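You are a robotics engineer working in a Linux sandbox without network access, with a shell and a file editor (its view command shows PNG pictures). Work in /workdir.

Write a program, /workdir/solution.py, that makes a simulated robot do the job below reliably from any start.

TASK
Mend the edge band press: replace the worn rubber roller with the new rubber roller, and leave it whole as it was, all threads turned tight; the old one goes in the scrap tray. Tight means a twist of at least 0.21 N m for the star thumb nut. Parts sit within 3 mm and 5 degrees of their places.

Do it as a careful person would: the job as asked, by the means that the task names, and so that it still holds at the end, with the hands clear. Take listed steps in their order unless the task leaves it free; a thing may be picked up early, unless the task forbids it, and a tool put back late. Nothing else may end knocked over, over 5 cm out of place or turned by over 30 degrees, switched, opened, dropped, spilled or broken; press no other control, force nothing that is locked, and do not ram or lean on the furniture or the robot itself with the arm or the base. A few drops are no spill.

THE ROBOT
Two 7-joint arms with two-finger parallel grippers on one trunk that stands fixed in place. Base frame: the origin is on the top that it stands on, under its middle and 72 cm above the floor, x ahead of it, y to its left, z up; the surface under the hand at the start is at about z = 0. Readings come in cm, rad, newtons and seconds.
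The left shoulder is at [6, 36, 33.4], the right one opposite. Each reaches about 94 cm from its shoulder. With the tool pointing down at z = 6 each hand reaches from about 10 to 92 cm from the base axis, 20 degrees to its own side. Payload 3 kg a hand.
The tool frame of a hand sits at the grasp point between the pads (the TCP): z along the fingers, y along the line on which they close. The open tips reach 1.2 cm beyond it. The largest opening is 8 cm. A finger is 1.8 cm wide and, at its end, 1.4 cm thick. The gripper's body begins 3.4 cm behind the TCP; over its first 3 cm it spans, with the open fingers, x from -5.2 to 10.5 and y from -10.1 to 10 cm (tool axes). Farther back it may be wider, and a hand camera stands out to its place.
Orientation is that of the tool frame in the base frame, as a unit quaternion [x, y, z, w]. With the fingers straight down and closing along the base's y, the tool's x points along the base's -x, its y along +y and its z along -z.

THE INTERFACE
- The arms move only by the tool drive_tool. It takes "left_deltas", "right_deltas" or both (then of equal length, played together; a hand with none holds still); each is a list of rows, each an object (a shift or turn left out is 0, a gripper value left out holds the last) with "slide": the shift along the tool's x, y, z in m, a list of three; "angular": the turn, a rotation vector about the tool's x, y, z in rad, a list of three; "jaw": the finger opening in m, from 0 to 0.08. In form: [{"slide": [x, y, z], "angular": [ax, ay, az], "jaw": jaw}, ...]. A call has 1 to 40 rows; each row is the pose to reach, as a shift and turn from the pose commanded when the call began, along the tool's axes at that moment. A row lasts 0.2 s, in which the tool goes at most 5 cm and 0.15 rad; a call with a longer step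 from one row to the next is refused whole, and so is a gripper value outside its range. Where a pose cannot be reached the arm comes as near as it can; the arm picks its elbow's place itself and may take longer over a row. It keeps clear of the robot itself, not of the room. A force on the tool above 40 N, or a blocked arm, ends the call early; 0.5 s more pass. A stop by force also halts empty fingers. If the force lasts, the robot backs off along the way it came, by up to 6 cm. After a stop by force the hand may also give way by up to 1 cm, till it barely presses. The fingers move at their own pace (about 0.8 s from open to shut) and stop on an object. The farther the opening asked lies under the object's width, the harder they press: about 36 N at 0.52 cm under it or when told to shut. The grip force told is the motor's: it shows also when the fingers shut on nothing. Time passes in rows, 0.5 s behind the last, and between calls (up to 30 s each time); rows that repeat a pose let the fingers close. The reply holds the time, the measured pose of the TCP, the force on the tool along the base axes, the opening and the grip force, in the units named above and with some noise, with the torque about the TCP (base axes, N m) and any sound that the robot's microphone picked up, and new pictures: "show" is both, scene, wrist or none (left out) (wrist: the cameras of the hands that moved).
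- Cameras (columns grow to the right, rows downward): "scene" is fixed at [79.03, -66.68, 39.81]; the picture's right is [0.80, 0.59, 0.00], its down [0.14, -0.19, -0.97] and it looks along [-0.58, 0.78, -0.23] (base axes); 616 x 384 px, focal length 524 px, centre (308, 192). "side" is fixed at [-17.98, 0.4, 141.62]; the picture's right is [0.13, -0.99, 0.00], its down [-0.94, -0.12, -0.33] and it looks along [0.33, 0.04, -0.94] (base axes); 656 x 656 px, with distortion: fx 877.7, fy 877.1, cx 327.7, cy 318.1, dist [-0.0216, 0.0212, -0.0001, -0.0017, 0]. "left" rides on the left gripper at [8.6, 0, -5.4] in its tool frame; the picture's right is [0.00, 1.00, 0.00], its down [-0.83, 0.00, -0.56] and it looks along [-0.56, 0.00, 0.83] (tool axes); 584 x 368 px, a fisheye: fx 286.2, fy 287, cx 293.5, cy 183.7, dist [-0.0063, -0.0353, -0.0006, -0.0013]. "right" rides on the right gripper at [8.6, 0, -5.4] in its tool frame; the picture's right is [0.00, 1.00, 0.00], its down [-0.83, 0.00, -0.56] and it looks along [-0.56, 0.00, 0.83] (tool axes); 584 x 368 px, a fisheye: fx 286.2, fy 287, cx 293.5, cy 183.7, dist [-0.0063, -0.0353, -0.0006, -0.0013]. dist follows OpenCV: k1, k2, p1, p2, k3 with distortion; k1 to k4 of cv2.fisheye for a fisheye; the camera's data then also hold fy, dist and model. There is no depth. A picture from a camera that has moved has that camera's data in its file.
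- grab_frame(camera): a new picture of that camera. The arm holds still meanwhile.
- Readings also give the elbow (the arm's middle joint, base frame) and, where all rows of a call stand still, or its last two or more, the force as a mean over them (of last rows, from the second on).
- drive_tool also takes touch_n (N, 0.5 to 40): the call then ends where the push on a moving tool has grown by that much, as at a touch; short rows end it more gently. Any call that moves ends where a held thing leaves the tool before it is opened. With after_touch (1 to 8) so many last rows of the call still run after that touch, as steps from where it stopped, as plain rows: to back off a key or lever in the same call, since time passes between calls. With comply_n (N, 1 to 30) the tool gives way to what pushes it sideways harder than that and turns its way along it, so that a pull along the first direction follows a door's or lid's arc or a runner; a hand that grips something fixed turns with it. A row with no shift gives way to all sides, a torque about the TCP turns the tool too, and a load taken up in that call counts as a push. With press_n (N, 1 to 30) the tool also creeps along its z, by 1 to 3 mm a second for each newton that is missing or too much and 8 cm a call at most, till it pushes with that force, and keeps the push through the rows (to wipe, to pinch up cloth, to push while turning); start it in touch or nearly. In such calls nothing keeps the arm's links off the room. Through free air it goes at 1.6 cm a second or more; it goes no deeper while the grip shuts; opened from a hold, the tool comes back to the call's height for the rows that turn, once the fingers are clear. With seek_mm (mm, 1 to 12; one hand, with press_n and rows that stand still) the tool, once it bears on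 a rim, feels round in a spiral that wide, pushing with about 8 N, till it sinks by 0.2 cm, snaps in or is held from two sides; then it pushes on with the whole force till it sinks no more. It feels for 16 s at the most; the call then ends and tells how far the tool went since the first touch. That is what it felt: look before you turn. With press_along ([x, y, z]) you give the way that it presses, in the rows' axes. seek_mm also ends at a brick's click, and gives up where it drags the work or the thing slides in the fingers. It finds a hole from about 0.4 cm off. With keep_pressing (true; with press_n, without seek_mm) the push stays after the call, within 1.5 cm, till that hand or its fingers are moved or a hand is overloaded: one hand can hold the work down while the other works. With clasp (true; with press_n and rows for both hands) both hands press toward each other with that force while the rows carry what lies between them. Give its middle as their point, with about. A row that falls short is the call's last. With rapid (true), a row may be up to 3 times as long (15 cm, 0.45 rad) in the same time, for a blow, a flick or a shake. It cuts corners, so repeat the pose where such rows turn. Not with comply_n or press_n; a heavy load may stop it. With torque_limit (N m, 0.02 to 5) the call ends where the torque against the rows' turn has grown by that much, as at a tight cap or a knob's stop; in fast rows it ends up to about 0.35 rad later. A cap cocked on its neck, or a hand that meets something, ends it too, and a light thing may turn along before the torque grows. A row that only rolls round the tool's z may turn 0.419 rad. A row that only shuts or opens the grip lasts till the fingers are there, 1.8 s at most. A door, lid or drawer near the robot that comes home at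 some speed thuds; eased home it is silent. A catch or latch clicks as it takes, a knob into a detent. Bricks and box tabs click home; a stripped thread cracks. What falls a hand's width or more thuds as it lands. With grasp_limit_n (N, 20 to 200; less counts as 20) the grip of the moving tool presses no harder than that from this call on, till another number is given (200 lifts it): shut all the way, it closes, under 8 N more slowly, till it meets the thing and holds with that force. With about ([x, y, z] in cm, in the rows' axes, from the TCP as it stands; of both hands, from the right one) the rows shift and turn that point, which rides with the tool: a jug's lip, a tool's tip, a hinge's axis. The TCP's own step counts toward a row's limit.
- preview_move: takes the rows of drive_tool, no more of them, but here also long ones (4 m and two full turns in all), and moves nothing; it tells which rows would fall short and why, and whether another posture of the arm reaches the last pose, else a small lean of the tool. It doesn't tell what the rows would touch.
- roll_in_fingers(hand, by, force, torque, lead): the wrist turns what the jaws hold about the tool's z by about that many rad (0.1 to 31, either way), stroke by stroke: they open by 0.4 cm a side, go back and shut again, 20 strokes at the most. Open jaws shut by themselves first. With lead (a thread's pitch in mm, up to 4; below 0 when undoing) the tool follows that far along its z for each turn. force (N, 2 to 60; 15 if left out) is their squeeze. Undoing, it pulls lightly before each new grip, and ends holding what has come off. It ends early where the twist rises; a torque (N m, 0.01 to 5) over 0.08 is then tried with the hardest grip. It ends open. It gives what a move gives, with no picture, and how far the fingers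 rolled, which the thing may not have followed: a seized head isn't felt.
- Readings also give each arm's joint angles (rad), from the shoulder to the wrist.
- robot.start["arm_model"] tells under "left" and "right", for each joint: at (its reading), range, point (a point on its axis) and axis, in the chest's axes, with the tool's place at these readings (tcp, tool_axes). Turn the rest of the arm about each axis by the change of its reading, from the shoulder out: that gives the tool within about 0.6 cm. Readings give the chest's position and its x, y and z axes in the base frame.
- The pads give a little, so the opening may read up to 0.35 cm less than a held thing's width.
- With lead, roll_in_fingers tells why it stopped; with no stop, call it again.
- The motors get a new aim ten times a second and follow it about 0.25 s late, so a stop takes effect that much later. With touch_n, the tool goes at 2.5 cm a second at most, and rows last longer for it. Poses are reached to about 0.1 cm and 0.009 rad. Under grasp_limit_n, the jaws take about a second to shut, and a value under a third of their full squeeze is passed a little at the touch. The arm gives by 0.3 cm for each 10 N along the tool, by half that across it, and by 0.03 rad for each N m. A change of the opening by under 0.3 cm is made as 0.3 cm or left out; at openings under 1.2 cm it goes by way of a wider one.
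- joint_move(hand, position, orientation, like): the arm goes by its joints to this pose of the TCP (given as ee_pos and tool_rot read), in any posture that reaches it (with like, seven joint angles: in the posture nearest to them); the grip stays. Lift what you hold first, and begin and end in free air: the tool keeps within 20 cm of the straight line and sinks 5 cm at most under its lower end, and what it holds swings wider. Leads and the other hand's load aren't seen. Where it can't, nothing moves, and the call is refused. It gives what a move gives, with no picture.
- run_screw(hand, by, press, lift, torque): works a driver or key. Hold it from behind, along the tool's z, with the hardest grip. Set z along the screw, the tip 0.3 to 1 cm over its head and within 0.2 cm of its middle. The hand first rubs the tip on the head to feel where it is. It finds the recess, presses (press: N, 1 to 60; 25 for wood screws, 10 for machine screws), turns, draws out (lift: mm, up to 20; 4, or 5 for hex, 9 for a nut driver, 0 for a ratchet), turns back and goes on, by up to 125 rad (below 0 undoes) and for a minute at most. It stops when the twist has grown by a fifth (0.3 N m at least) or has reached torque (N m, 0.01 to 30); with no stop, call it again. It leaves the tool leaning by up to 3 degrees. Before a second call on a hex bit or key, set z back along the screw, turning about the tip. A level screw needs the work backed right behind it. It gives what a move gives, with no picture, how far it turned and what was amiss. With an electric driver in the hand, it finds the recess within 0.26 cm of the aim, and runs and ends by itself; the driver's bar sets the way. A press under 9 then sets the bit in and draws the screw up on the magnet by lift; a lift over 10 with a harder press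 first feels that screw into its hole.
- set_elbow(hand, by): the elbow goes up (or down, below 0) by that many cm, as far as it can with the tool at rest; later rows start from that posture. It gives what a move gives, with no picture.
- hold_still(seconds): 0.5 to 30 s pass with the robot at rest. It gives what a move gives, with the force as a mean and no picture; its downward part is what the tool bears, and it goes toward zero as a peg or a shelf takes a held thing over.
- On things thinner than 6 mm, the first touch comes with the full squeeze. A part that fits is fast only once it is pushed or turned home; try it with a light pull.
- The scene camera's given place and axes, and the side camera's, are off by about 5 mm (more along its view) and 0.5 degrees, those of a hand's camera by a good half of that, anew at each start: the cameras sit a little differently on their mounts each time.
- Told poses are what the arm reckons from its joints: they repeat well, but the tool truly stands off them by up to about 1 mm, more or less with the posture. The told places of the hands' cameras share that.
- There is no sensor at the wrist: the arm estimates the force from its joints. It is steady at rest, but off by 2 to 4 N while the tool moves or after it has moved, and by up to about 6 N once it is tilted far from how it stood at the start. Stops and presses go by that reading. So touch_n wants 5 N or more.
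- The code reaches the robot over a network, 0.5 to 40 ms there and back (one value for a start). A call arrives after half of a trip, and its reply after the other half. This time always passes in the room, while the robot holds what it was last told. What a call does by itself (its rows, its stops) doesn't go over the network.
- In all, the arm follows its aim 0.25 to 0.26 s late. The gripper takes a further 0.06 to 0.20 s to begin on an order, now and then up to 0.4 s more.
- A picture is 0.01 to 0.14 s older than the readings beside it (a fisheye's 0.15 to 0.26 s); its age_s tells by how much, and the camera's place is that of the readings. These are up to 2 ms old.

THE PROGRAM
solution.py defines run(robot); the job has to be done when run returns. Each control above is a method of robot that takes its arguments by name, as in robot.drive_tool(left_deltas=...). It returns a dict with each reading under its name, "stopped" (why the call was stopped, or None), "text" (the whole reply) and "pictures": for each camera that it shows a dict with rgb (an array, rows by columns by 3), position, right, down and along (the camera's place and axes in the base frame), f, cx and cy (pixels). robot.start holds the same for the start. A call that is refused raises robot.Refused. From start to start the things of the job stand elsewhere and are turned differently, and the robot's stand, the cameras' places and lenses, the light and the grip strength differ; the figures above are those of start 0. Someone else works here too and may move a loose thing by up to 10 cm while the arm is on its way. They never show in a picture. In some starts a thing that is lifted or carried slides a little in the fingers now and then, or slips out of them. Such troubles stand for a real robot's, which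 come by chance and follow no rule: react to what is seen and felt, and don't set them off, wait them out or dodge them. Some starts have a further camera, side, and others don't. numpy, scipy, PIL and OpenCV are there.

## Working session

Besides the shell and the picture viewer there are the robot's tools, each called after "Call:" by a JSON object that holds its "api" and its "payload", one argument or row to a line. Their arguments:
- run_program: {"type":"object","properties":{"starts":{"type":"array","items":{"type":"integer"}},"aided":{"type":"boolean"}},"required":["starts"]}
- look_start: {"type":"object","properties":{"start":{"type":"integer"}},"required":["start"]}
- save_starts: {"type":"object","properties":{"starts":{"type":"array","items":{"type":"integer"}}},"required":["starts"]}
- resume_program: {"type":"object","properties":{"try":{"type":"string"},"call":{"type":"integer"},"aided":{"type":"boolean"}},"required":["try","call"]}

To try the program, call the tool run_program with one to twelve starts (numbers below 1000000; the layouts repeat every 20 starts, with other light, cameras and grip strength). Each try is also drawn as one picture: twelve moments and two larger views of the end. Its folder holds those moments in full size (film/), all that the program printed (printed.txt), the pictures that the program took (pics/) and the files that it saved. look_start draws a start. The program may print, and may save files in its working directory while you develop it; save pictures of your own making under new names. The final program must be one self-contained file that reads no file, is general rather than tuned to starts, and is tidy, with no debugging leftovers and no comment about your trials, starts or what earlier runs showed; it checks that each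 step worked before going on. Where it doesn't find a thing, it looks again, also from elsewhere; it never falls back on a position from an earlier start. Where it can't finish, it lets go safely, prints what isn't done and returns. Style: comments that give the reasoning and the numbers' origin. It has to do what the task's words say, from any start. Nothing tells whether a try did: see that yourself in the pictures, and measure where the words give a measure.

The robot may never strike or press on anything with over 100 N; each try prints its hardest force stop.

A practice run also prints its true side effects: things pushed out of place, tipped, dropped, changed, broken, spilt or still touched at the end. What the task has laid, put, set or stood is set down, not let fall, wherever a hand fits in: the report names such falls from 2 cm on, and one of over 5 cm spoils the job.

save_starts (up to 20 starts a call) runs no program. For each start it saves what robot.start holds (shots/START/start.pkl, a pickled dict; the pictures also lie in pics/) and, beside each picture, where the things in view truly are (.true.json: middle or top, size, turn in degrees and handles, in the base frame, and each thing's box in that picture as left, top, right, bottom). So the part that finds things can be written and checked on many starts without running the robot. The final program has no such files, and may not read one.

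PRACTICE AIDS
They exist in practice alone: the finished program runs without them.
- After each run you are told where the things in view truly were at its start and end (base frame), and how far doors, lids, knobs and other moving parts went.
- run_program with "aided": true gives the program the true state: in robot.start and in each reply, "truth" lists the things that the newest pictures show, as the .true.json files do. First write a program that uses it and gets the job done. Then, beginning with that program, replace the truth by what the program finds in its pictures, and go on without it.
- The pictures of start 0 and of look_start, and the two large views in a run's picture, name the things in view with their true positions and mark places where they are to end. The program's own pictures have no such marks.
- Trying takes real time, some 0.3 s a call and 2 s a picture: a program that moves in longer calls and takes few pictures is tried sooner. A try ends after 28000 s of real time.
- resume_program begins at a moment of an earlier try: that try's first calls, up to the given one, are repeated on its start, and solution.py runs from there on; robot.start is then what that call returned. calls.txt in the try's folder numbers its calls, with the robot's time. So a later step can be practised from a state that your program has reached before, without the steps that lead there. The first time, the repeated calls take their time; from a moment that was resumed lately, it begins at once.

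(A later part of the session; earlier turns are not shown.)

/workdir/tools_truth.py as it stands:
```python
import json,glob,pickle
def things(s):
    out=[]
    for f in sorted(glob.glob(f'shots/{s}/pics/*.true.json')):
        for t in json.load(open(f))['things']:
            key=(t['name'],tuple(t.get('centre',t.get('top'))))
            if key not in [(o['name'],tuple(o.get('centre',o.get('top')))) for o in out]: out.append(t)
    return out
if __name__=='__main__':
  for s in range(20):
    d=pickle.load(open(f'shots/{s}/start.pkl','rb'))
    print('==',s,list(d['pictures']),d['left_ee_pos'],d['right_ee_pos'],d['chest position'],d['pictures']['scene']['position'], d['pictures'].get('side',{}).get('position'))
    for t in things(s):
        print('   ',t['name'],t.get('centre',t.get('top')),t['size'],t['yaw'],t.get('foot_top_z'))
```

```bash
cd /workdir; for s in 2 3 4 8 9 10 11 12 13 14 15 16; do echo "== $s"; grep -E "CARRY|stopped|STOP|force" runs/007_start$s/log.txt | cut -c1-220 | head -14; done
```

```text
== 2
CARRY 0 (array([-0.05,  0.02,  1.37]), 0) (array([-0.08,  0.01,  1.33]), 0) (array([-0.09, -0.05,  1.35]), 0) None
34 to [43.9 -9.   4.5] 45.7 [43.92, -8.92, 5.15] F [-2.0, -2.1, 7.9] Tz 0.06 gap 4.24 39.9 q7 -0.784 stopped in row 4 (right hand): the force on the tool changed by as much as was asked; the commanded pose now lies on th
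41 to [43.9 -8.8 13. ] 54.5 [43.95, -8.82, 11.54] F [0.8, -0.2, -0.6] Tz 0.08 gap 3.54 0.1 q7 -0.866 stopped in row 5 (right hand): the held thing left the tool; the commanded pose is now the measured one {'stopped in ro
CARRY 1 (array([-0.02,  0.06,  1.3 ]), 0) (array([ 0.09, -0.34,  7.74]), 0) (array([ 0.09, -0.34,  7.74]), 0) stopped in row 5 (right hand): the held thing left the tool; the commanded pose is now the measured one
CARRY dropped [44.3, -8.9, 3.8] 0
CARRY 2 (array([ 0.01, -0.05,  1.3 ]), 0) (array([ 0.  , -0.03,  1.26]), 0) (array([-0.03, -0.01,  1.25]), 0) None
52 to [43.9 -9.   4.5] 64.9 [43.92, -9.01, 5.08] F [0.2, -0.1, 1.6] Tz 0.09 gap 4.24 39.9 q7 -0.768 stopped in row 2 (right hand): the force on the tool changed by as much as was asked; the commanded pose now lies on the
CARRY 3 (array([-0.04, -0.05,  1.3 ]), 0) (array([-0.02, -0.02,  1.25]), 0) (array([ 0.03, -0.06,  1.36]), 0) None
63 to [43.9 10.   4.5] 80.4 [43.9, 9.98, 5.09] F [1.2, -1.0, 1.3] Tz 0.02 gap 4.24 39.6 q7 -0.468 stopped in row 4 (right hand): the force on the tool passed its limit at 40 N (the readings are from after the stop); the 
CARRY 4 (array([0.01, 0.02, 1.36]), 0) (array([ 0.05, -0.04,  1.36]), 0) (array([0.07, 0.02, 1.39]), 0) None
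74 to [43.9 -9.   4.5] 92.9 [43.92, -8.98, 5.16] F [0.7, -0.6, 3.0] Tz 0.03 gap 4.24 39.4 q7 -0.714 stopped in row 2 (right hand): the force on the tool changed by as much as was asked; the commanded pose now lies on the
CARRY 5 (array([ 0.05, -0.04,  1.31]), 0) (array([0.1 , 0.02, 1.32]), 0) (array([ 0.01, -0.05,  1.29]), 0) None
85 to [43.9 10.   4.5] 108.3 [43.85, 9.97, 5.1] F [0.0, -2.4, 1.2] Tz 0.08 gap 4.24 39.7 q7 -0.431 stopped in row 4 (right hand): the force on the tool changed by as much as was asked; the commanded pose now lies on the 
94 to [43.9 -9.   8. ] 119.1 [43.92, -8.95, 8.08] F [0.7, 0.7, 0.4] Tz 0.03 gap 3.51 0.1 q7 -0.738 stopped in row 8 (right hand): the held thing left the tool; the commanded pose is now the measured one {'stops so far': 
== 3
CARRY 0 (array([-0.1 , -0.04,  1.31]), 0) (array([-0.03, -0.03,  1.3 ]), 0) (array([-0.1 , -0.04,  1.34]), 0) None
34 to [38.9 -4.   4.5] 45.8 [38.88, -3.93, 5.13] F [-0.8, -0.8, 0.8] Tz -0.01 gap 4.36 35.6 q7 -0.614 stopped in row 4 (right hand): the force on the tool changed by as much as was asked; the commanded pose now lies on t
CARRY 1 (array([-0.12, -0.01,  1.35]), 0) (array([-0.05,  0.  ,  1.35]), 0) (array([-0.06, -0.04,  1.37]), 0) None
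45 to [38.9 15.   4.5] 61.0 [38.91, 15.02, 5.16] F [-1.0, 1.3, 2.4] Tz -0.03 gap 4.36 38.6 q7 -0.361 stopped in row 4 (right hand): the force on the tool changed by as much as was asked; the commanded pose now lies on th
CARRY 2 (array([-0.  ,  0.  ,  1.28]), 0) (array([0.04, 0.02, 1.29]), 0) (array([-0.  , -0.01,  1.28]), 0) None
56 to [38.9 -4.   4.5] 73.3 [38.88, -4.02, 5.08] F [1.7, 0.9, 0.1] Tz -0.08 gap 4.36 39.1 q7 -0.562 stopped in row 2 (right hand): the force on the tool changed by as much as was asked; the commanded pose now lies on the
CARRY 3 (array([-0.  , -0.03,  1.29]), 0) (array([ 0.02, -0.02,  1.27]), 0) (array([-0.  , -0.05,  1.28]), 0) None
67 to [38.9 15.   4.5] 88.3 [38.86, 14.95, 5.09] F [-1.0, 0.9, 1.0] Tz -0.05 gap 4.36 38.6 q7 -0.321 stopped in row 4 (right hand): the force on the tool changed by as much as was asked; the commanded pose now lies on th
CARRY 4 (array([0.01, 0.01, 1.31]), 0) (array([-0.  , -0.04,  1.28]), 0) (array([0.03, 0.  , 1.37]), 0) None
78 to [38.9 -4.   4.5] 100.5 [38.83, -4.04, 5.1] F [1.0, -0.8, 3.5] Tz -0.02 gap 4.36 38.7 q7 -0.52 stopped in row 2 (right hand): the force on the tool changed by as much as was asked; the commanded pose now lies on the
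CARRY 5 (array([0.01, 0.03, 1.32]), 0) (array([-0.04, -0.02,  1.31]), 0) (array([-0.02, -0.05,  1.28]), 0) None
89 to [38.9 15.   4.5] 115.7 [38.87, 14.92, 5.15] F [0.3, -0.7, 1.5] Tz -0.02 gap 4.36 39.1 q7 -0.291 stopped in row 4 (right hand): the force on the tool changed by as much as was asked; the commanded pose now lies on t
CARRY 6 (array([-0.  , -0.02,  1.36]), 0) (array([0.01, 0.02, 1.38]), 0) (array([0.07, 0.02, 1.38]), 0) None
100 to [38.9 -4.   4.5] 128.0 [38.85, -4.0, 5.12] F [-1.4, 0.6, 2.4] Tz -0.08 gap 4.36 38.5 q7 -0.485 stopped in row 2 (right hand): the force on the tool passed its limit at 40 N (the readings are from after the stop); 
== 4
CARRY 0 (array([ 0.05, -0.09,  1.33]), 0) (array([ 0.03, -0.03,  1.33]), 0) (array([-0.01, -0.04,  1.29]), 0) None
34 to [ 43.9 -14.    4.5] 45.1 [43.9, -13.97, 5.13] F [-0.9, 0.7, 1.7] Tz 0.17 gap 4.33 33.1 q7 -0.782 stopped in row 4 (right hand): the force on the tool changed by as much as was asked; the commanded pose now lies on 
CARRY 1 (array([-0.01, -0.09,  1.26]), 0) (array([ 0.  , -0.01,  1.28]), 0) (array([0.01, 0.03, 1.28]), 0) None
45 to [43.9  5.   4.5] 60.1 [43.94, 4.98, 5.06] F [-0.7, 0.6, 2.9] Tz -0.13 gap 4.33 31.3 q7 -0.447 stopped in row 4 (right hand): the force on the tool changed by as much as was asked; the commanded pose now lies on the
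CARRY 2 (array([-0.02, -0.04,  1.3 ]), 0) (array([-0.01,  0.03,  1.32]), 0) (array([0.05, 0.  , 1.32]), 0) None
56 to [ 43.9 -14.    4.5] 72.4 [43.81, -14.11, 5.14] F [-0.1, 0.7, -0.2] Tz 0.13 gap 4.33 39.9 q7 -0.744 stopped in row 1 (right hand): the force on the tool passed its limit at 40 N (the readings are from after the stop
CARRY 3 (array([-0.1 , -0.02,  1.26]), 0) (array([-0.06, -0.03,  1.28]), 0) (array([-0.07,  0.03,  1.27]), 0) None
67 to [43.9  5.   4.5] 87.4 [43.96, 5.0, 5.07] F [-0.6, -0.1, 1.5] Tz -0.08 gap 4.33 32.1 q7 -0.417 stopped in row 4 (right hand): the force on the tool changed by as much as was asked; the commanded pose now lies on the
CARRY 4 (array([ 0.01, -0.02,  1.35]), 0) (array([-0.05, -0.  ,  1.39]), 0) (array([0.  , 0.02, 1.31]), 0) None
78 to [ 43.9 -14.    4.5] 100.2 [43.89, -13.96, 5.16] F [-0.5, 0.3, -0.8] Tz 0.08 gap 4.3 39.5 q7 -0.707 stopped in row 2 (right hand): the force on the tool passed its limit at 40 N (the readings are from after the stop
CARRY 5 (array([-0.01, -0.01,  1.27]), 0) (array([ 0.07, -0.04,  1.22]), 0) (array([ 0.06, -0.03,  1.28]), 0) None
89 to [43.9  5.   4.5] 115.4 [43.95, 5.02, 5.08] F [-0.7, 0.4, 2.1] Tz 0.17 gap 4.33 32.6 q7 -0.393 stopped in row 4 (right hand): the force on the tool changed by as much as was asked; the commanded pose now lies on the
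CARRY 6 (array([-0. ,  0. ,  1.3]), 0) (array([-0.02, -0.01,  1.26]), 0) (array([0.02, 0.  , 1.33]), 0) None
100 to [ 43.9 -14.    4.5] 128.4 [43.93, -14.01, 5.11] F [-1.2, 0.3, 2.2] Tz 0.05 gap 4.3 39.7 q7 -0.681 stopped in row 2 (right hand): the force on the tool changed by as much as was asked; the commanded pose now lies o
== 8
CARRY 0 (array([ 0.13, -0.07,  1.34]), 0) (array([ 0.12, -0.02,  1.29]), 0) (array([ 0.12, -0.06,  1.31]), 0) None
34 to [43.9 -9.   4.5] 45.1 [43.78, -9.02, 5.11] F [0.2, -0.1, 1.5] Tz 0.03 gap 4.24 31.8 q7 -0.656 stopped in row 4 (right hand): the force on the tool passed its limit at 40 N (the readings are from after the stop); th
CARRY 1 (array([-0.06, -0.04,  1.32]), 0) (array([ 0.04, -0.04,  1.28]), 0) (array([0.04, 0.01, 1.36]), 0) None
45 to [43.9 10.   4.5] 60.9 [43.95, 9.98, 5.12] F [0.2, 0.0, 0.5] Tz 0.02 gap 4.24 32.5 q7 -0.391 stopped in row 4 (right hand): the force on the tool changed by as much as was asked; the commanded pose now lies on the r
CARRY 2 (array([ 0.04, -0.06,  1.33]), 0) (array([ 0.01, -0.07,  1.38]), 0) (array([-0.01,  0.  ,  1.38]), 0) None
56 to [43.9 -9.   4.5] 73.6 [43.85, -8.96, 5.15] F [0.0, 0.1, 1.3] Tz -0.03 gap 4.24 32.5 q7 -0.628 stopped in row 2 (right hand): the force on the tool passed its limit at 40 N (the readings are from after the stop); th
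CARRY 3 (array([-0.03, -0.01,  1.32]), 0) (array([-0.01, -0.08,  1.32]), 0) (array([-0.04, -0.04,  1.28]), 0) None
67 to [43.9 10.   4.5] 88.9 [43.92, 9.96, 6.26] F [0.0, -0.5, 1.3] Tz 0.01 gap 4.22 31.6 q7 -0.38 stopped in row 3 (right hand): the force on the tool changed by as much as was asked; the commanded pose now lies on the r
CARRY 4 (array([ 0.01, -0.01,  1.34]), 0) (array([ 0.02, -0.02,  1.37]), 0) (array([0.03, 0.  , 1.35]), 0) None
78 to [43.9 -9.   4.5] 101.8 [43.85, -9.0, 5.13] F [0.8, 0.8, 0.4] Tz 0.03 gap 4.24 32.4 q7 -0.609 stopped in row 2 (right hand): the force on the tool changed by as much as was asked; the commanded pose now lies on the 
CARRY 5 (array([ 0.02, -0.07,  1.26]), 0) (array([-0.01, -0.01,  1.22]), 0) (array([-0.04, -0.05,  1.25]), 0) None
89 to [43.9 10.   4.5] 117.5 [43.89, 9.94, 5.02] F [-0.4, -0.3, 2.0] Tz -0.07 gap 4.24 31.7 q7 -0.356 stopped in row 4 (right hand): the force on the tool changed by as much as was asked; the commanded pose now lies on t
CARRY 6 (array([-0.04, -0.  ,  1.3 ]), 0) (array([ 0.09, -0.03,  1.23]), 0) (array([ 0.01, -0.05,  1.34]), 0) None
100 to [43.9 -9.   4.5] 130.3 [43.83, -8.98, 5.09] F [0.3, -0.7, -0.3] Tz 0.01 gap 4.24 32.5 q7 -0.588 stopped in row 2 (right hand): the force on the tool changed by as much as was asked; the commanded pose now lies on 
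== 9
CARRY 0 (array([-0.  ,  0.01,  1.3 ]), 0) (array([-0.07, -0.02,  1.26]), 0) (array([-0.  , -0.02,  1.29]), 0) None
34 to [38.9 -4.   4.5] 45.3 [38.85, -4.02, 5.11] F [-1.9, -1.7, -0.5] Tz -0.01 gap 4.29 25.4 q7 -0.623 stopped in row 4 (right hand): the force on the tool changed by as much as was asked; the commanded pose now lies on 
CARRY 1 (array([-0.02,  0.01,  1.25]), 0) (array([-0.06, -0.03,  1.26]), 0) (array([-0.03, -0.01,  1.29]), 0) None
45 to [38.9 15.   4.5] 60.6 [38.87, 15.01, 5.06] F [-0.5, -0.2, 0.6] Tz -0.14 gap 4.29 30.0 q7 -0.363 stopped in row 4 (right hand): the force on the tool changed by as much as was asked; the commanded pose now lies on t
CARRY 2 (array([-0.  , -0.01,  1.23]), 0) (array([0.09, 0.  , 1.25]), 0) (array([0.07, 0.02, 1.23]), 0) None
56 to [38.9 -4.   4.5] 72.6 [38.85, -4.04, 5.04] F [0.9, -0.6, -2.4] Tz 0.03 gap 4.29 24.2 q7 -0.567 stopped in row 2 (right hand): the force on the tool changed by as much as was asked; the commanded pose now lies on th
CARRY 3 (array([-0.01,  0.01,  1.29]), 0) (array([-0.  , -0.04,  1.28]), 0) (array([0.01, 0.01, 1.33]), 0) None
67 to [38.9 15.   4.5] 88.1 [38.91, 15.03, 5.09] F [-1.3, -1.3, -0.6] Tz -0.06 gap 4.29 29.6 q7 -0.325 stopped in row 4 (right hand): the force on the tool changed by as much as was asked; the commanded pose now lies on 
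CARRY 4 (array([ 0.09, -0.02,  1.25]), 0) (array([ 0.09, -0.01,  1.28]), 0) (array([0.06, 0.03, 1.22]), 0) None
78 to [38.9 -4.   4.5] 100.3 [38.91, -4.01, 5.04] F [0.0, 0.3, 0.3] Tz -0.02 gap 4.29 30.1 q7 -0.527 stopped in row 2 (right hand): the force on the tool changed by as much as was asked; the commanded pose now lies on th
CARRY 5 (array([ 0.03, -0.03,  1.32]), 0) (array([-0.  , -0.01,  1.32]), 0) (array([0.06, 0.03, 1.25]), 0) None
89 to [38.9 15.   4.5] 115.9 [38.91, 14.94, 5.12] F [-2.0, 0.5, -0.3] Tz 0.03 gap 4.27 29.8 q7 -0.297 stopped in row 4 (right hand): the force on the tool changed by as much as was asked; the commanded pose now lies on t
CARRY 6 (array([ 0.03, -0.  ,  1.32]), 0) (array([ 0.04, -0.04,  1.31]), 0) (array([0.02, 0.03, 1.32]), 0) None
100 to [38.9 -4.   4.5] 127.9 [38.84, -4.02, 5.09] F [-0.5, 0.4, 0.2] Tz -0.08 gap 4.27 23.9 q7 -0.494 stopped in row 2 (right hand): the force on the tool changed by as much as was asked; the commanded pose now lies on 
== 10
CARRY 0 (array([-0.03,  0.05,  1.24]), 0) (array([-0.01,  0.  ,  1.26]), 0) (array([0.01, 0.05, 1.26]), 0) None
34 to [43.9 -9.   4.5] 44.6 [43.92, -9.02, 5.03] F [0.0, -0.3, 0.9] Tz -0.09 gap 4.28 30.1 q7 -0.799 stopped in row 4 (right hand): the force on the tool changed by as much as was asked; the commanded pose now lies on th
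CARRY 1 (array([-0.02,  0.02,  1.31]), 0) (array([-0.07,  0.  ,  1.29]), 0) (array([ 0.02, -0.05,  1.29]), 0) None
45 to [43.9 10.   4.5] 60.1 [43.94, 10.02, 5.12] F [-0.5, 0.1, 1.5] Tz 0.04 gap 4.28 36.4 q7 -0.497 stopped in row 4 (right hand): the force on the tool changed by as much as was asked; the commanded pose now lies on the
54 to [43.9 -9.   8. ] 70.0 [43.92, -8.96, 8.05] F [0.1, -0.7, 0.8] Tz -0.07 gap 3.47 0.0 q7 -0.798 stopped in row 8 (right hand): the held thing left the tool; the commanded pose is now the measured one {'stopped in row
CARRY 2 (array([0.06, 0.06, 1.36]), 0) (array([0.06, 0.02, 1.38]), 0) (array([-5.65,  0.  ,  4.27]), 0) stopped in row 8 (right hand): the held thing left the tool; the commanded pose is now the measured one
CARRY dropped [43.9, -3.3, 3.8] 0
60 to [43.9 -3.3 13. ] 77.7 [43.97, -3.27, 9.9] F [0.7, -0.9, 0.4] Tz -0.19 gap 3.26 0.0 q7 -0.709 stopped in row 4 (right hand): the held thing left the tool; the commanded pose is now the measured one {'stopped in row 
CARRY 3 (array([0.  , 0.01, 1.3 ]), 0) (array([-0.04,  0.  ,  6.1 ]), 0) (array([-0.04,  0.  ,  6.1 ]), 0) stopped in row 4 (right hand): the held thing left the tool; the commanded pose is now the measured one
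CARRY dropped [44.0, -3.2, 3.8] 0
CARRY 4 (array([0.03, 0.03, 1.32]), 0) (array([ 0.1 , -0.03,  1.35]), 0) (array([0.07, 0.01, 1.31]), 0) None
71 to [43.9 -9.   4.5] 88.8 [43.92, -8.99, 5.12] F [-0.1, -1.6, 2.8] Tz -0.09 gap 4.25 37.1 q7 -0.735 stopped in row 2 (right hand): the force on the tool passed its limit at 40 N (the readings are from after the stop); 
CARRY 5 (array([-0.04,  0.02,  1.33]), 0) (array([-0.1 , -0.04,  1.29]), 0) (array([-0.09,  0.02,  1.38]), 0) None
82 to [43.9 10.   4.5] 104.2 [43.9, 9.98, 5.13] F [-0.3, 0.0, -1.2] Tz 0.15 gap 4.22 36.9 q7 -0.447 stopped in row 4 (right hand): the force on the tool passed its limit at 40 N (the readings are from after the stop); th
== 11
30 to [29.9 -4.7 13. ] 38.0 [29.89, -4.67, 13.06] F [0.1, -1.1, -1.9] Tz 0.04 gap 3.5 0.0 q7 -0.688 stopped in row 7 (right hand): the held thing left the tool; the commanded pose is now the measured one {'stopped in row
CARRY 0 (array([-0.01,  0.01,  1.25]), 0) (array([0.07, 0.15, 9.26]), 0) (array([0.07, 0.15, 9.26]), 0) stopped in row 7 (right hand): the held thing left the tool; the commanded pose is now the measured one
CARRY dropped [29.7, -4.7, 3.8] 0
CARRY 1 (array([0.06, 0.  , 1.3 ]), 0) (array([ 0.04, -0.02,  1.33]), 0) (array([0.04, 0.  , 1.25]), 0) None
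41 to [43.9 10.   4.5] 53.1 [43.93, 9.98, 5.09] F [0.2, -1.2, -0.8] Tz 0.0 gap 4.26 34.0 q7 -0.476 stopped in row 4 (right hand): the force on the tool changed by as much as was asked; the commanded pose now lies on the 
CARRY 2 (array([ 0.01, -0.01,  1.3 ]), 0) (array([0.05, 0.01, 1.35]), 0) (array([0.08, 0.01, 1.28]), 0) None
52 to [43.9 -9.   4.5] 65.9 [43.85, -8.87, 5.1] F [0.0, -0.4, -0.6] Tz 0.07 gap 4.26 34.4 q7 -0.724 stopped in row 2 (right hand): the force on the tool changed by as much as was asked; the commanded pose now lies on the
CARRY 3 (array([ 0.08, -0.01,  1.3 ]), 0) (array([ 0.04, -0.02,  1.33]), 0) (array([ 0.04, -0.03,  1.26]), 0) None
63 to [43.9 10.   4.5] 81.5 [43.9, 10.05, 5.05] F [-0.7, -1.2, -0.2] Tz 0.04 gap 4.22 33.7 q7 -0.438 stopped in row 4 (right hand): the force on the tool changed by as much as was asked; the commanded pose now lies on th
CARRY 4 (array([-0.03,  0.01,  1.35]), 0) (array([ 0.05, -0.02,  1.36]), 0) (array([ 0.03, -0.02,  1.32]), 0) None
74 to [43.9 -9.   4.5] 94.3 [43.89, -8.98, 5.1] F [-0.2, -1.3, -1.3] Tz -0.07 gap 4.22 33.6 q7 -0.688 stopped in row 2 (right hand): the force on the tool passed its limit at 40 N (the readings are from after the stop); 
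CARRY 5 (array([0.03, 0.03, 1.31]), 0) (array([ 0.02, -0.04,  1.33]), 0) (array([-0.04, -0.  ,  1.28]), 0) None
85 to [43.9 10.   4.5] 110.2 [43.94, 9.91, 5.12] F [-0.6, -0.2, -0.2] Tz -0.01 gap 4.22 34.1 q7 -0.41 stopped in row 4 (right hand): the force on the tool changed by as much as was asked; the commanded pose now lies on t
CARRY 6 (array([ 0.08, -0.01,  1.3 ]), 0) (array([ 0.07, -0.01,  1.32]), 0) (array([0.01, 0.01, 1.33]), 0) None
== 12
CARRY 0 (array([-0.  ,  0.07,  1.26]), 0) (array([0.06, 0.05, 1.24]), 0) (array([-0.03, -0.02,  1.3 ]), 0) None
34 to [43.9 -9.   4.5] 45.0 [43.88, -8.92, 5.04] F [-3.2, 0.5, -0.2] Tz -0.08 gap 4.34 30.5 q7 -0.712 stopped in row 4 (right hand): the force on the tool changed by as much as was asked; the commanded pose now lies on t
CARRY 1 (array([-0.03,  0.01,  1.27]), 0) (array([ 0.01, -0.03,  1.26]), 0) (array([0.02, 0.04, 1.26]), 0) None
45 to [43.9 10.   4.5] 60.6 [43.93, 10.01, 5.08] F [-0.8, -0.7, -0.5] Tz -0.04 gap 4.34 36.0 q7 -0.428 stopped in row 4 (right hand): the force on the tool changed by as much as was asked; the commanded pose now lies on 
CARRY 2 (array([0.07, 0.1 , 1.35]), 0) (array([-0.01,  0.1 ,  1.32]), 0) (array([0.01, 0.05, 1.34]), 0) None
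56 to [43.9 -9.   4.5] 72.9 [43.91, -8.94, 5.14] F [-1.1, -2.0, 0.8] Tz 0.02 gap 4.34 28.7 q7 -0.675 stopped in row 2 (right hand): the force on the tool changed by as much as was asked; the commanded pose now lies on th
CARRY 3 (array([0.  , 0.08, 1.25]), 0) (array([0.  , 0.07, 1.22]), 0) (array([-0.05,  0.06,  1.24]), 0) None
67 to [43.9 10.   4.5] 88.1 [43.96, 10.0, 5.04] F [-2.2, -0.7, -0.4] Tz 0.0 gap 4.34 36.3 q7 -0.401 stopped in row 4 (right hand): the force on the tool changed by as much as was asked; the commanded pose now lies on the
CARRY 4 (array([ 0.03, -0.  ,  1.36]), 0) (array([0.02, 0.05, 1.37]), 0) (array([0.04, 0.01, 1.32]), 0) None
78 to [43.9 -9.   4.5] 99.9 [43.89, -8.99, 6.29] F [0.1, -0.4, -1.5] Tz -0.14 gap 4.34 29.6 q7 -0.672 stopped in row 1 (right hand): the force on the tool changed by as much as was asked; the commanded pose now lies on t
CARRY 5 (array([-0.03,  0.02,  1.33]), 0) (array([0.03, 0.03, 1.3 ]), 0) (array([-0.01,  0.07,  1.28]), 0) None
89 to [43.9 10.   4.5] 115.5 [43.95, 9.92, 5.1] F [-0.4, -0.7, 1.2] Tz -0.08 gap 4.34 36.1 q7 -0.382 stopped in row 4 (right hand): the force on the tool changed by as much as was asked; the commanded pose now lies on th
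CARRY 6 (array([-0.02,  0.06,  1.34]), 0) (array([0.  , 0.1 , 1.38]), 0) (array([0.  , 0.1 , 1.41]), 0) None
100 to [43.9 -9.   4.5] 127.8 [43.85, -9.05, 5.17] F [0.2, -1.4, -1.1] Tz -0.02 gap 4.34 28.8 q7 -0.623 stopped in row 2 (right hand): the force on the tool changed by as much as was asked; the commanded pose now lies on
== 13
CARRY 0 (array([0.04, 0.02, 1.3 ]), 0) (array([0.04, 0.05, 1.28]), 0) (array([ 0.06, -0.01,  1.28]), 0) None
34 to [43.9  1.   4.5] 47.4 [43.82, 1.01, 5.07] F [0.4, -1.4, 1.9] Tz 0.15 gap 4.36 30.4 q7 -1.873 stopped in row 4 (right hand): the force on the tool changed by as much as was asked; the commanded pose now lies on the 
CARRY 1 (array([ 0.05, -0.02,  1.32]), 0) (array([-0.  , -0.01,  1.34]), 0) (array([-0.02, -0.02,  1.26]), 0) None
45 to [43.9 20.   4.5] 62.6 [43.9, 20.0, 5.13] F [-0.6, -0.2, 1.4] Tz 0.02 gap 4.36 37.4 q7 -1.784 stopped in row 4 (right hand): the force on the tool changed by as much as was asked; the commanded pose now lies on the 
CARRY 2 (array([0.03, 0.04, 1.21]), 0) (array([ 0.03, -0.03,  1.26]), 0) (array([ 0.06, -0.  ,  1.21]), 0) None
56 to [43.9  1.   4.5] 74.8 [43.87, 1.0, 5.01] F [-0.6, -1.7, 1.2] Tz 0.16 gap 4.36 30.1 q7 -1.874 stopped in row 2 (right hand): the force on the tool changed by as much as was asked; the commanded pose now lies on the 
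CARRY 3 (array([-0.05,  0.01,  1.33]), 0) (array([-0.08, -0.  ,  1.31]), 0) (array([ 0.  , -0.01,  1.26]), 0) None
67 to [43.9 20.   4.5] 90.3 [43.9, 20.06, 5.13] F [-1.5, -1.3, 1.2] Tz 0.15 gap 4.34 37.0 q7 -1.785 stopped in row 4 (right hand): the force on the tool changed by as much as was asked; the commanded pose now lies on the
CARRY 4 (array([ 0.02, -0.01,  1.23]), 0) (array([0.05, 0.06, 1.23]), 0) (array([0.  , 0.02, 1.24]), 0) None
78 to [43.9  1.   4.5] 102.4 [43.92, 1.03, 5.04] F [-1.1, -1.1, 2.5] Tz 0.15 gap 4.36 29.4 q7 -1.876 stopped in row 2 (right hand): the force on the tool changed by as much as was asked; the commanded pose now lies on th
CARRY 5 (array([-0.03, -0.03,  1.27]), 0) (array([-0.09,  0.02,  1.23]), 0) (array([-0.1 ,  0.02,  1.26]), 0) None
89 to [43.9 20.   4.5] 117.9 [43.93, 20.03, 5.05] F [-0.3, -1.3, 0.5] Tz 0.23 gap 4.34 37.3 q7 -1.787 stopped in row 4 (right hand): the force on the tool changed by as much as was asked; the commanded pose now lies on t
CARRY 6 (array([0.12, 0.01, 1.28]), 0) (array([ 0.06, -0.  ,  1.28]), 0) (array([0.04, 0.04, 1.29]), 0) None
100 to [43.9  1.   4.5] 130.1 [43.9, 0.97, 5.08] F [-0.2, -1.1, 0.4] Tz 0.16 gap 4.34 29.4 q7 -1.88 stopped in row 2 (right hand): the force on the tool changed by as much as was asked; the commanded pose now lies on the
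== 14
27 to [28.2 -3.7  5.1] 34.5 [28.18, -3.67, 7.98] F [-2.4, -2.8, 1.8] Tz 0.09 gap 8.01 0.1 q7 -0.482 stopped in row 3 (right hand): the force on the tool changed by as much as was asked; the commanded pose now lies on the
== 15
CARRY 0 (array([-0.05, -0.04,  1.3 ]), 0) (array([-0.1 , -0.  ,  1.26]), 0) (array([-0.01, -0.02,  1.28]), 0) None
34 to [43.9 -9.   4.5] 44.5 [43.9, -8.99, 5.11] F [0.5, -1.6, 1.4] Tz -0.12 gap 4.3 34.1 q7 -0.71 stopped in row 4 (right hand): the force on the tool changed by as much as was asked; the commanded pose now lies on the r
CARRY 1 (array([ 0.05, -0.02,  1.31]), 0) (array([ 0.01, -0.05,  1.31]), 0) (array([-0.02,  0.04,  1.33]), 0) None
45 to [43.9 10.   4.5] 59.5 [43.83, 9.98, 5.11] F [-1.1, -1.4, 1.9] Tz 0.04 gap 4.3 27.5 q7 -0.426 stopped in row 4 (right hand): the force on the tool changed by as much as was asked; the commanded pose now lies on the 
CARRY 2 (array([0.07, 0.04, 1.33]), 0) (array([ 0.12, -0.02,  1.37]), 0) (array([ 0.09, -0.06,  1.36]), 0) None
56 to [43.9 -9.   4.5] 72.1 [43.93, -8.98, 5.12] F [-1.5, -0.3, 0.4] Tz 0.0 gap 4.28 34.0 q7 -0.674 stopped in row 2 (right hand): the force on the tool changed by as much as was asked; the commanded pose now lies on the
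CARRY 3 (array([ 0.01, -0.01,  1.29]), 0) (array([-0.  , -0.02,  1.26]), 0) (array([0.  , 0.04, 1.26]), 0) None
67 to [43.9 10.   4.5] 87.2 [43.89, 10.04, 5.1] F [-0.5, -1.6, 1.0] Tz 0.09 gap 4.28 27.3 q7 -0.398 stopped in row 4 (right hand): the force on the tool changed by as much as was asked; the commanded pose now lies on the
CARRY 4 (array([ 0.01, -0.02,  1.27]), 0) (array([-0.01,  0.06,  1.29]), 0) (array([ 0.02, -0.08,  1.3 ]), 0) None
78 to [43.9 -9.   4.5] 99.8 [43.89, -9.03, 5.08] F [-4.4, -3.3, 8.6] Tz 0.02 gap 4.28 34.0 q7 -0.644 stopped in row 2 (right hand): the force on the tool changed by as much as was asked; the commanded pose now lies on th
CARRY 5 (array([ 0.04, -0.01,  1.35]), 0) (array([ 0.06, -0.05,  1.38]), 0) (array([-0.01, -0.01,  1.37]), 0) None
89 to [43.9 10.   4.5] 114.5 [43.88, 10.0, 5.16] F [-0.6, -1.4, 1.8] Tz 0.4 gap 4.28 27.1 q7 -0.379 stopped in row 3 (right hand): the force on the tool changed by as much as was asked; the commanded pose now lies on the
CARRY 6 (array([ 0.05, -0.02,  1.28]), 0) (array([0.09, 0.  , 1.22]), 0) (array([0.02, 0.01, 1.27]), 0) None
100 to [43.9 -9.   4.5] 127.2 [43.86, -8.98, 5.06] F [-1.1, -0.6, 1.9] Tz 0.09 gap 4.28 33.2 q7 -0.62 stopped in row 2 (right hand): the force on the tool changed by as much as was asked; the commanded pose now lies on t
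== 16
CARRY 0 (array([0.07, 0.05, 1.3 ]), 0) (array([0.05, 0.06, 1.26]), 0) (array([ 0.07, -0.01,  1.28]), 0) None
34 to [43.9 -9.   4.5] 45.0 [43.88, -8.99, 5.1] F [-1.1, -1.9, 3.3] Tz 0.0 gap 4.29 35.4 q7 -0.689 stopped in row 4 (right hand): the force on the tool changed by as much as was asked; the commanded pose now lies on the 
CARRY 1 (array([0.04, 0.05, 1.26]), 0) (array([0.04, 0.01, 1.21]), 0) (array([0.03, 0.02, 1.27]), 0) None
45 to [43.9 10.   4.5] 60.0 [43.91, 10.0, 5.08] F [-1.4, -1.3, 0.2] Tz 0.02 gap 4.29 29.3 q7 -0.415 stopped in row 4 (right hand): the force on the tool changed by as much as was asked; the commanded pose now lies on the
CARRY 2 (array([-0.03,  0.07,  1.27]), 0) (array([-0.04,  0.02,  1.3 ]), 0) (array([0.05, 0.07, 1.32]), 0) None
56 to [43.9 -9.   4.5] 72.8 [43.91, -9.02, 5.06] F [-0.7, -0.2, 1.8] Tz 0.07 gap 4.29 36.0 q7 -0.656 stopped in row 2 (right hand): the force on the tool changed by as much as was asked; the commanded pose now lies on th
CARRY 3 (array([0.  , 0.07, 1.31]), 0) (array([ 0.03, -0.01,  1.28]), 0) (array([0.02, 0.06, 1.34]), 0) None
67 to [43.9 10.   4.5] 88.3 [43.93, 10.05, 5.1] F [-1.1, -0.2, 0.9] Tz 0.18 gap 4.29 35.1 q7 -0.394 stopped in row 4 (right hand): the force on the tool changed by as much as was asked; the commanded pose now lies on the
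CARRY 4 (array([-0.01,  0.1 ,  1.31]), 0) (array([-0.06, -0.  ,  1.3 ]), 0) (array([0.  , 0.01, 1.34]), 0) None
78 to [43.9 -9.   4.5] 100.3 [43.91, -8.97, 5.1] F [-0.6, 0.3, 0.2] Tz 0.1 gap 4.29 29.4 q7 -0.634 stopped in row 2 (right hand): the force on the tool changed by as much as was asked; the commanded pose now lies on the 
CARRY 5 (array([-0.02,  0.  ,  1.29]), 0) (array([-0.01, -0.02,  1.29]), 0) (array([-0.08, -0.  ,  1.31]), 0) None
89 to [43.9 10.   4.5] 115.7 [43.95, 9.94, 5.1] F [-1.7, -1.9, 0.8] Tz -0.05 gap 4.29 36.0 q7 -0.379 stopped in row 4 (right hand): the force on the tool changed by as much as was asked; the commanded pose now lies on th
CARRY 6 (array([-0.03, -0.  ,  1.35]), 0) (array([0.02, 0.11, 1.36]), 0) (array([-0.03,  0.02,  1.34]), 0) None
100 to [43.9 -9.   4.5] 127.9 [43.87, -9.02, 5.11] F [-0.9, -0.8, 0.2] Tz -0.11 gap 4.29 29.2 q7 -0.614 stopped in row 2 (right hand): the force on the tool changed by as much as was asked; the commanded pose now lies on
```

```bash
cd /workdir; cat dev/mont.py dev/pk.py dev/v0.py; ls runs/005_start2 runs/005_start2/n | head -80 | tr '\n' ' '; for s in 2 3 4 8 9 10 11 12 13 14 15 16; do echo -n "$s: "; grep "pic" runs/007_start$s/log.txt | grep new | head -3 | sed 's/.*roller., //' | tr '\n' ' '; python -c "
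from tools_truth import things
print([t['centre'] for t in (things($s).values() if isinstance(things($s),dict) else things($s)) if 'new' in t['name']])"; done
```

```text
import sys,glob
from PIL import Image, ImageDraw
def mont(files,out,cols=3,scale=1.0,crop=None):
    ims=[Image.open(f).convert('RGB') for f in files]
    if crop: ims=[i.crop(crop) for i in ims]
    ims=[i.resize((int(i.size[0]*scale),int(i.size[1]*scale)),Image.LANCZOS) for i in ims]
    w=max(i.size[0] for i in ims);h=max(i.size[1] for i in ims)
    W=Image.new('RGB',(w*min(cols,len(ims)),h*((len(ims)+cols-1)//cols)))
    for k,(i,f) in enumerate(zip(ims,files)):
        ImageDraw.Draw(i).text((3,3),'/'.join(f.split('/')[-3::2]),fill=(0,255,0))
        W.paste(i,((k%cols)*w,(k//cols)*h))
    W.save(out)
if __name__=='__main__':
    import argparse
    a=argparse.ArgumentParser(); a.add_argument('f',nargs='+'); a.add_argument('-c',type=int,default=3); a.add_argument('-s',type=float,default=1); a.add_argument('-k',default=None); a.add_argument('-o',default='/workdir/pics/t.png')
    a=a.parse_args(); mont(a.f,a.o,a.c,a.s,tuple(map(int,a.k.split(','))) if a.k else None)
import pickle,sys,os
from PIL import Image
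def dump(run):
    P=pickle.load(open(f'{run}/pics.pkl','rb'))
    os.makedirs(f'{run}/n',exist_ok=True)
    for n,c,p,pose,tr in P: Image.fromarray(p['rgb']).save(f'{run}/n/{n}.png')
    return P
if __name__=='__main__': dump(sys.argv[1])
import numpy as np, cv2, pickle
from PIL import Image
def project(p,P):
    M=np.array([p['right'],p['down'],p['along']])
    c=(P-p['position'])@M.T
    r=np.hypot(c[...,0],c[...,1])+1e-9; th=np.arctan2(r,c[...,2]); k=p['dist']; t2=th*th
    td=th*(1+t2*(k[0]+t2*(k[1]+t2*(k[2]+t2*k[3]))))
    return np.stack([p['f']*td*c[...,0]/r+p['cx'],p['fy']*td*c[...,1]/r+p['cy']],-1)
def rect(p,z,x0,x1,y0,y1,s,grid=1):
    X,Y=np.meshgrid(np.arange(x1,x0,-1/s),np.arange(y1,y0,-1/s),indexing='ij')
    uv=project(p,np.stack([X,Y,np.full_like(X,z)],-1)).astype('f4')
    im=cv2.remap(p['rgb'],uv[...,0],uv[...,1],cv2.INTER_CUBIC)
    if grid:
        for x in np.arange(np.ceil(x0/grid)*grid,x1,grid):
            r=int(round((x1-x)*s)); im[min(r,len(im)-1),::4]=(0,255,255); cv2.putText(im,'%g'%x,(0,r),0,.35,(0,255,0))
        for y in np.arange(np.ceil(y0/grid)*grid,y1,grid):
            c=int(round((y1-y)*s)); im[::4,min(c,im.shape[1]-1)]=(0,255,255); cv2.putText(im,'%g'%y,(c,10),0,.35,(0,255,0))
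    return im
runs/005_start2: calls.txt film film.png log.txt n pics pics.pkl printed.txt solution.py  runs/005_start2/n: 101.png 103.png 107.png 110.png 113.png 115.png 117.png 119.png 121.png 127.png 130.png 133.png 135.png 137.png 14.png 142.png 144.png 146.png 21.png 24.png 37.png 44.png 47.png 50.png 52.png 55.png 57.png 61.png 64.png 66.png 68.png 71.png 73.png 79.png 82.png 85.png 87.png 93.png 96.png 98.png 2: [19.8, -5.6, 3.8], -106.0, 0)] [19.8, -5.6, 3.8], -106.0, 0)] [19.7, -5.6, 3.8], -105.0, 0)] [[19.8, -5.6, 3.8]]
3: [22.9, -3.7, 3.8], 96.0, 0)] [22.9, -3.7, 3.8], 96.0, 0)] [23.0, -3.7, 3.8], 96.0, 0)] [[22.9, -3.7, 3.8]]
4: [32.5, -12.5, 3.8], -171.0, 0)] [32.5, -12.5, 3.8], -171.0, 0)] [32.6, -12.5, 3.8], -171.0, 0)] [[32.5, -12.5, 3.8]]
8: [26.1, -8.3, 3.8], -45.0, 0)] [26.1, -8.3, 3.8], -45.0, 0)] [26.2, -8.4, 3.8], -45.0, 0)] [[26.1, -8.3, 3.8]]
9: [27.5, -2.9, 3.8], -19.0, 0)] [27.5, -2.9, 3.8], -19.0, 0)] [27.5, -2.9, 3.8], -18.0, 0)] [[27.5, -2.9, 3.8]]
10: [22.8, -9.0, 3.8], -108.0, 0)] [22.8, -9.0, 3.8], -108.0, 0)] [22.8, -9.0, 3.8], -108.0, 0)] [[22.8, -9.0, 3.8]]
11: [29.9, -4.7, 3.8], -95.0, 0)] [29.9, -4.7, 3.8], -95.0, 0)] [29.9, -4.7, 3.8], -96.0, 0)] [[29.9, -4.7, 3.8]]
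12: [33.3, -4.7, 3.8], 143.0, 0)] [33.3, -4.7, 3.8], 143.0, 0)] [33.3, -4.7, 3.8], 143.0, 0)] [[33.3, -4.7, 3.8]]
13: [37.1, 18.8, 3.8], -66.0, 0)] [37.1, 18.8, 3.8], -66.0, 0)] [37.1, 18.7, 3.8], -66.0, 0)] [[37.1, 18.8, 3.8]]
14: [28.2, -3.7, 3.8], -73.0, 0)] [28.2, -3.7, 3.8], -73.0, 0)] [[28.2, -3.7, 3.8]]
15: [36.3, -3.7, 3.8], -101.0, 0)] [36.3, -3.7, 3.8], -101.0, 0)] [36.3, -3.7, 3.8], -101.0, 0)] [[36.3, -3.7, 3.8]]
16: [30.6, -5.4, 3.8], 41.0, 0)] [30.6, -5.4, 3.8], 41.0, 0)] [30.6, -5.4, 3.8], 41.0, 0)] [[30.6, -5.4, 3.8]]
```

View /workdir/start0/pics/000_side.png

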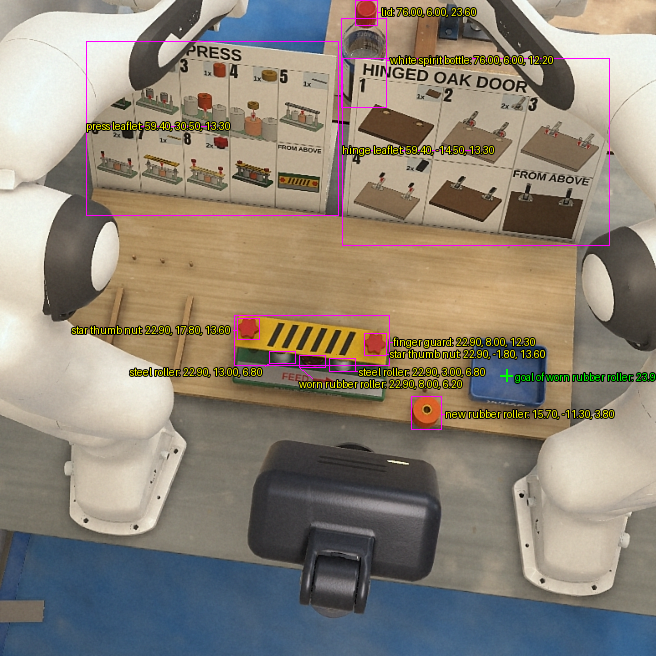

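```bash
cd /workdir; python dev/mont.py runs/005_start2/n/{14,21,50,55,61,68,71,96,101,113,119,130}.png -c 3 -s 0.9
```

```text
(no output)
```

View /workdir/pics/t.png

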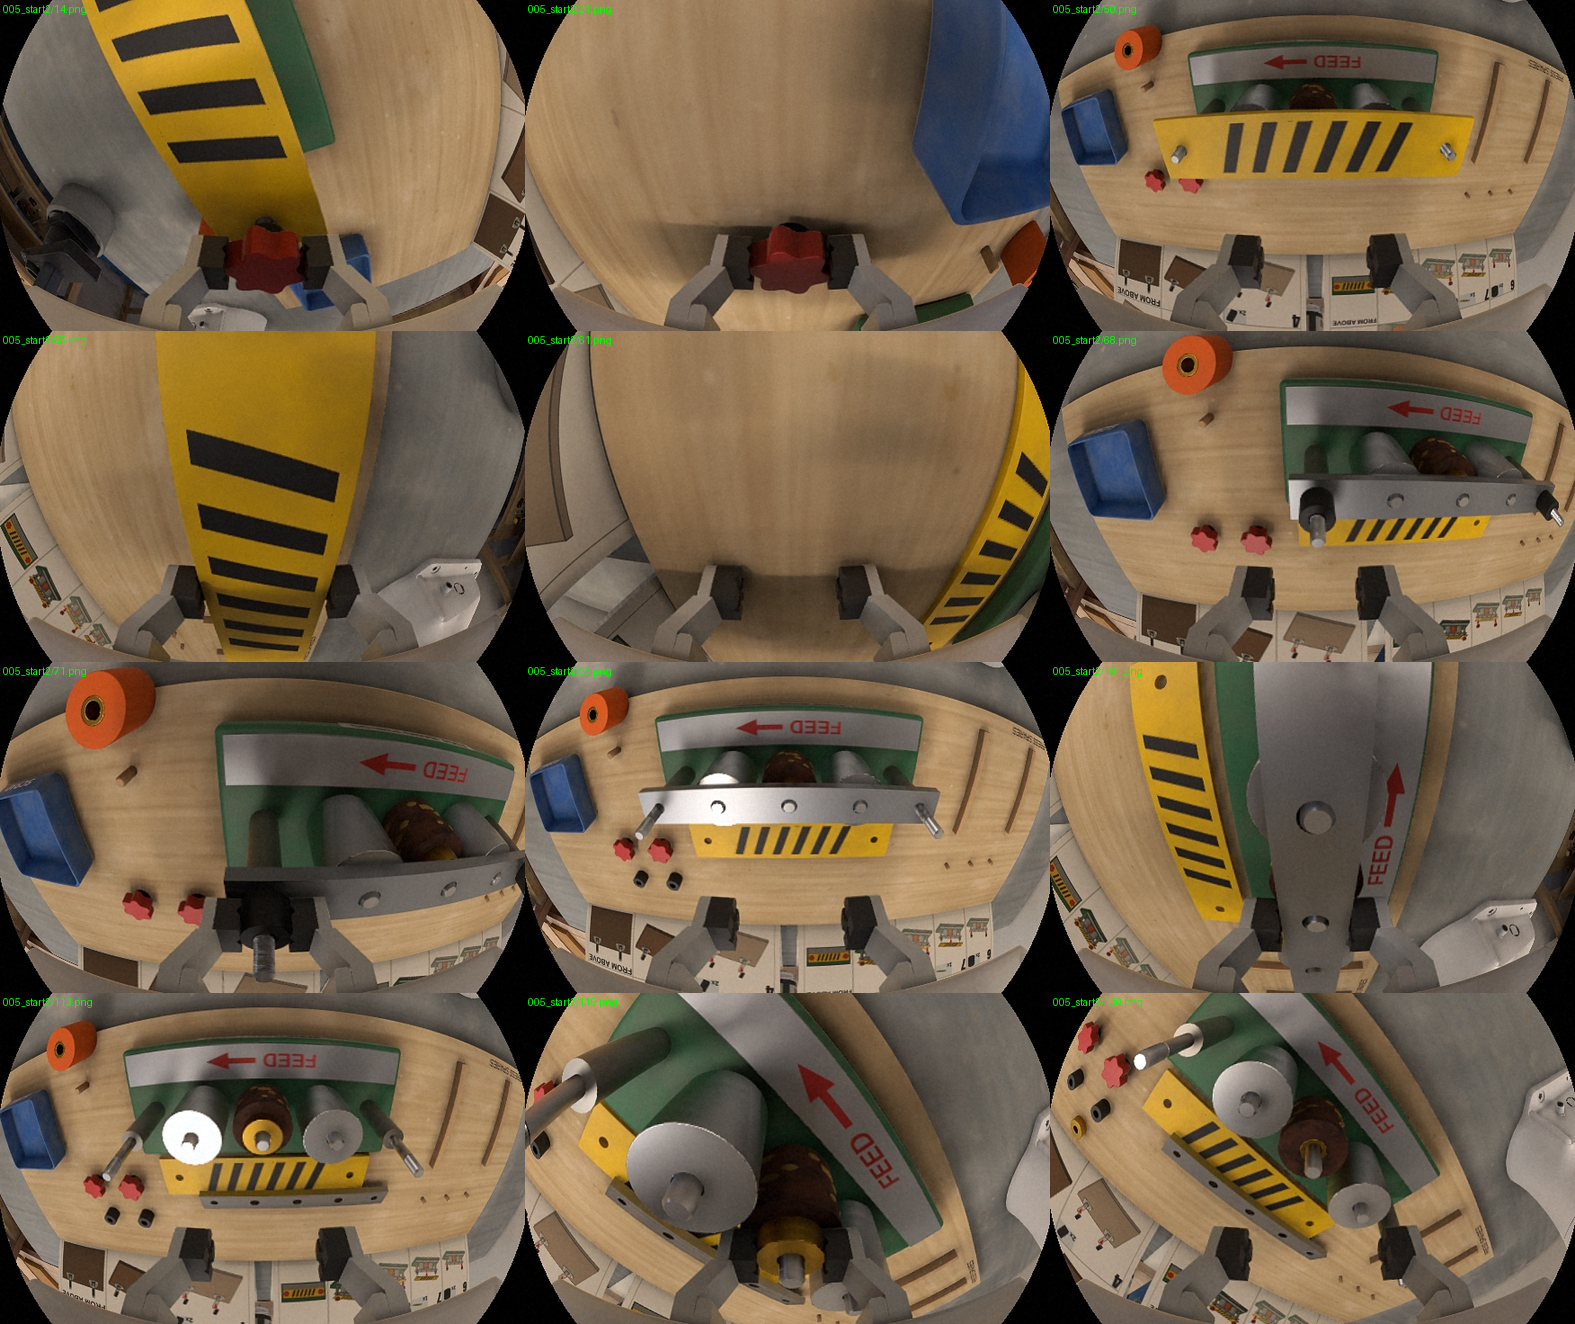

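```bash
cd /workdir; for s in 2 3 4 8 9 10 11 12 13 14 15 16; do python dev/pk.py runs/007_start$s; done; ls runs/007_start9/n | sort -n | tr '\n' ' '; python dev/mont.py runs/007_start9/n/{2,5,7,9,11,13,15,18}.png runs/007_start{3,4,10,13}/n/9.png -c 4 -s 0.7
```

```text
2.png 5.png 7.png 9.png 11.png 13.png 15.png 18.png 23.png 25.png 29.png 31.png 33.png 37.png 40.png 42.png 44.png 48.png 51.png 53.png 55.png 59.png 62.png 64.png 66.png 70.png 73.png 75.png 77.png 81.png 84.png 86.png 88.png 92.png 95.png 97.png 99.png 103.png 106.png 108.png 110.png 114.png 
```

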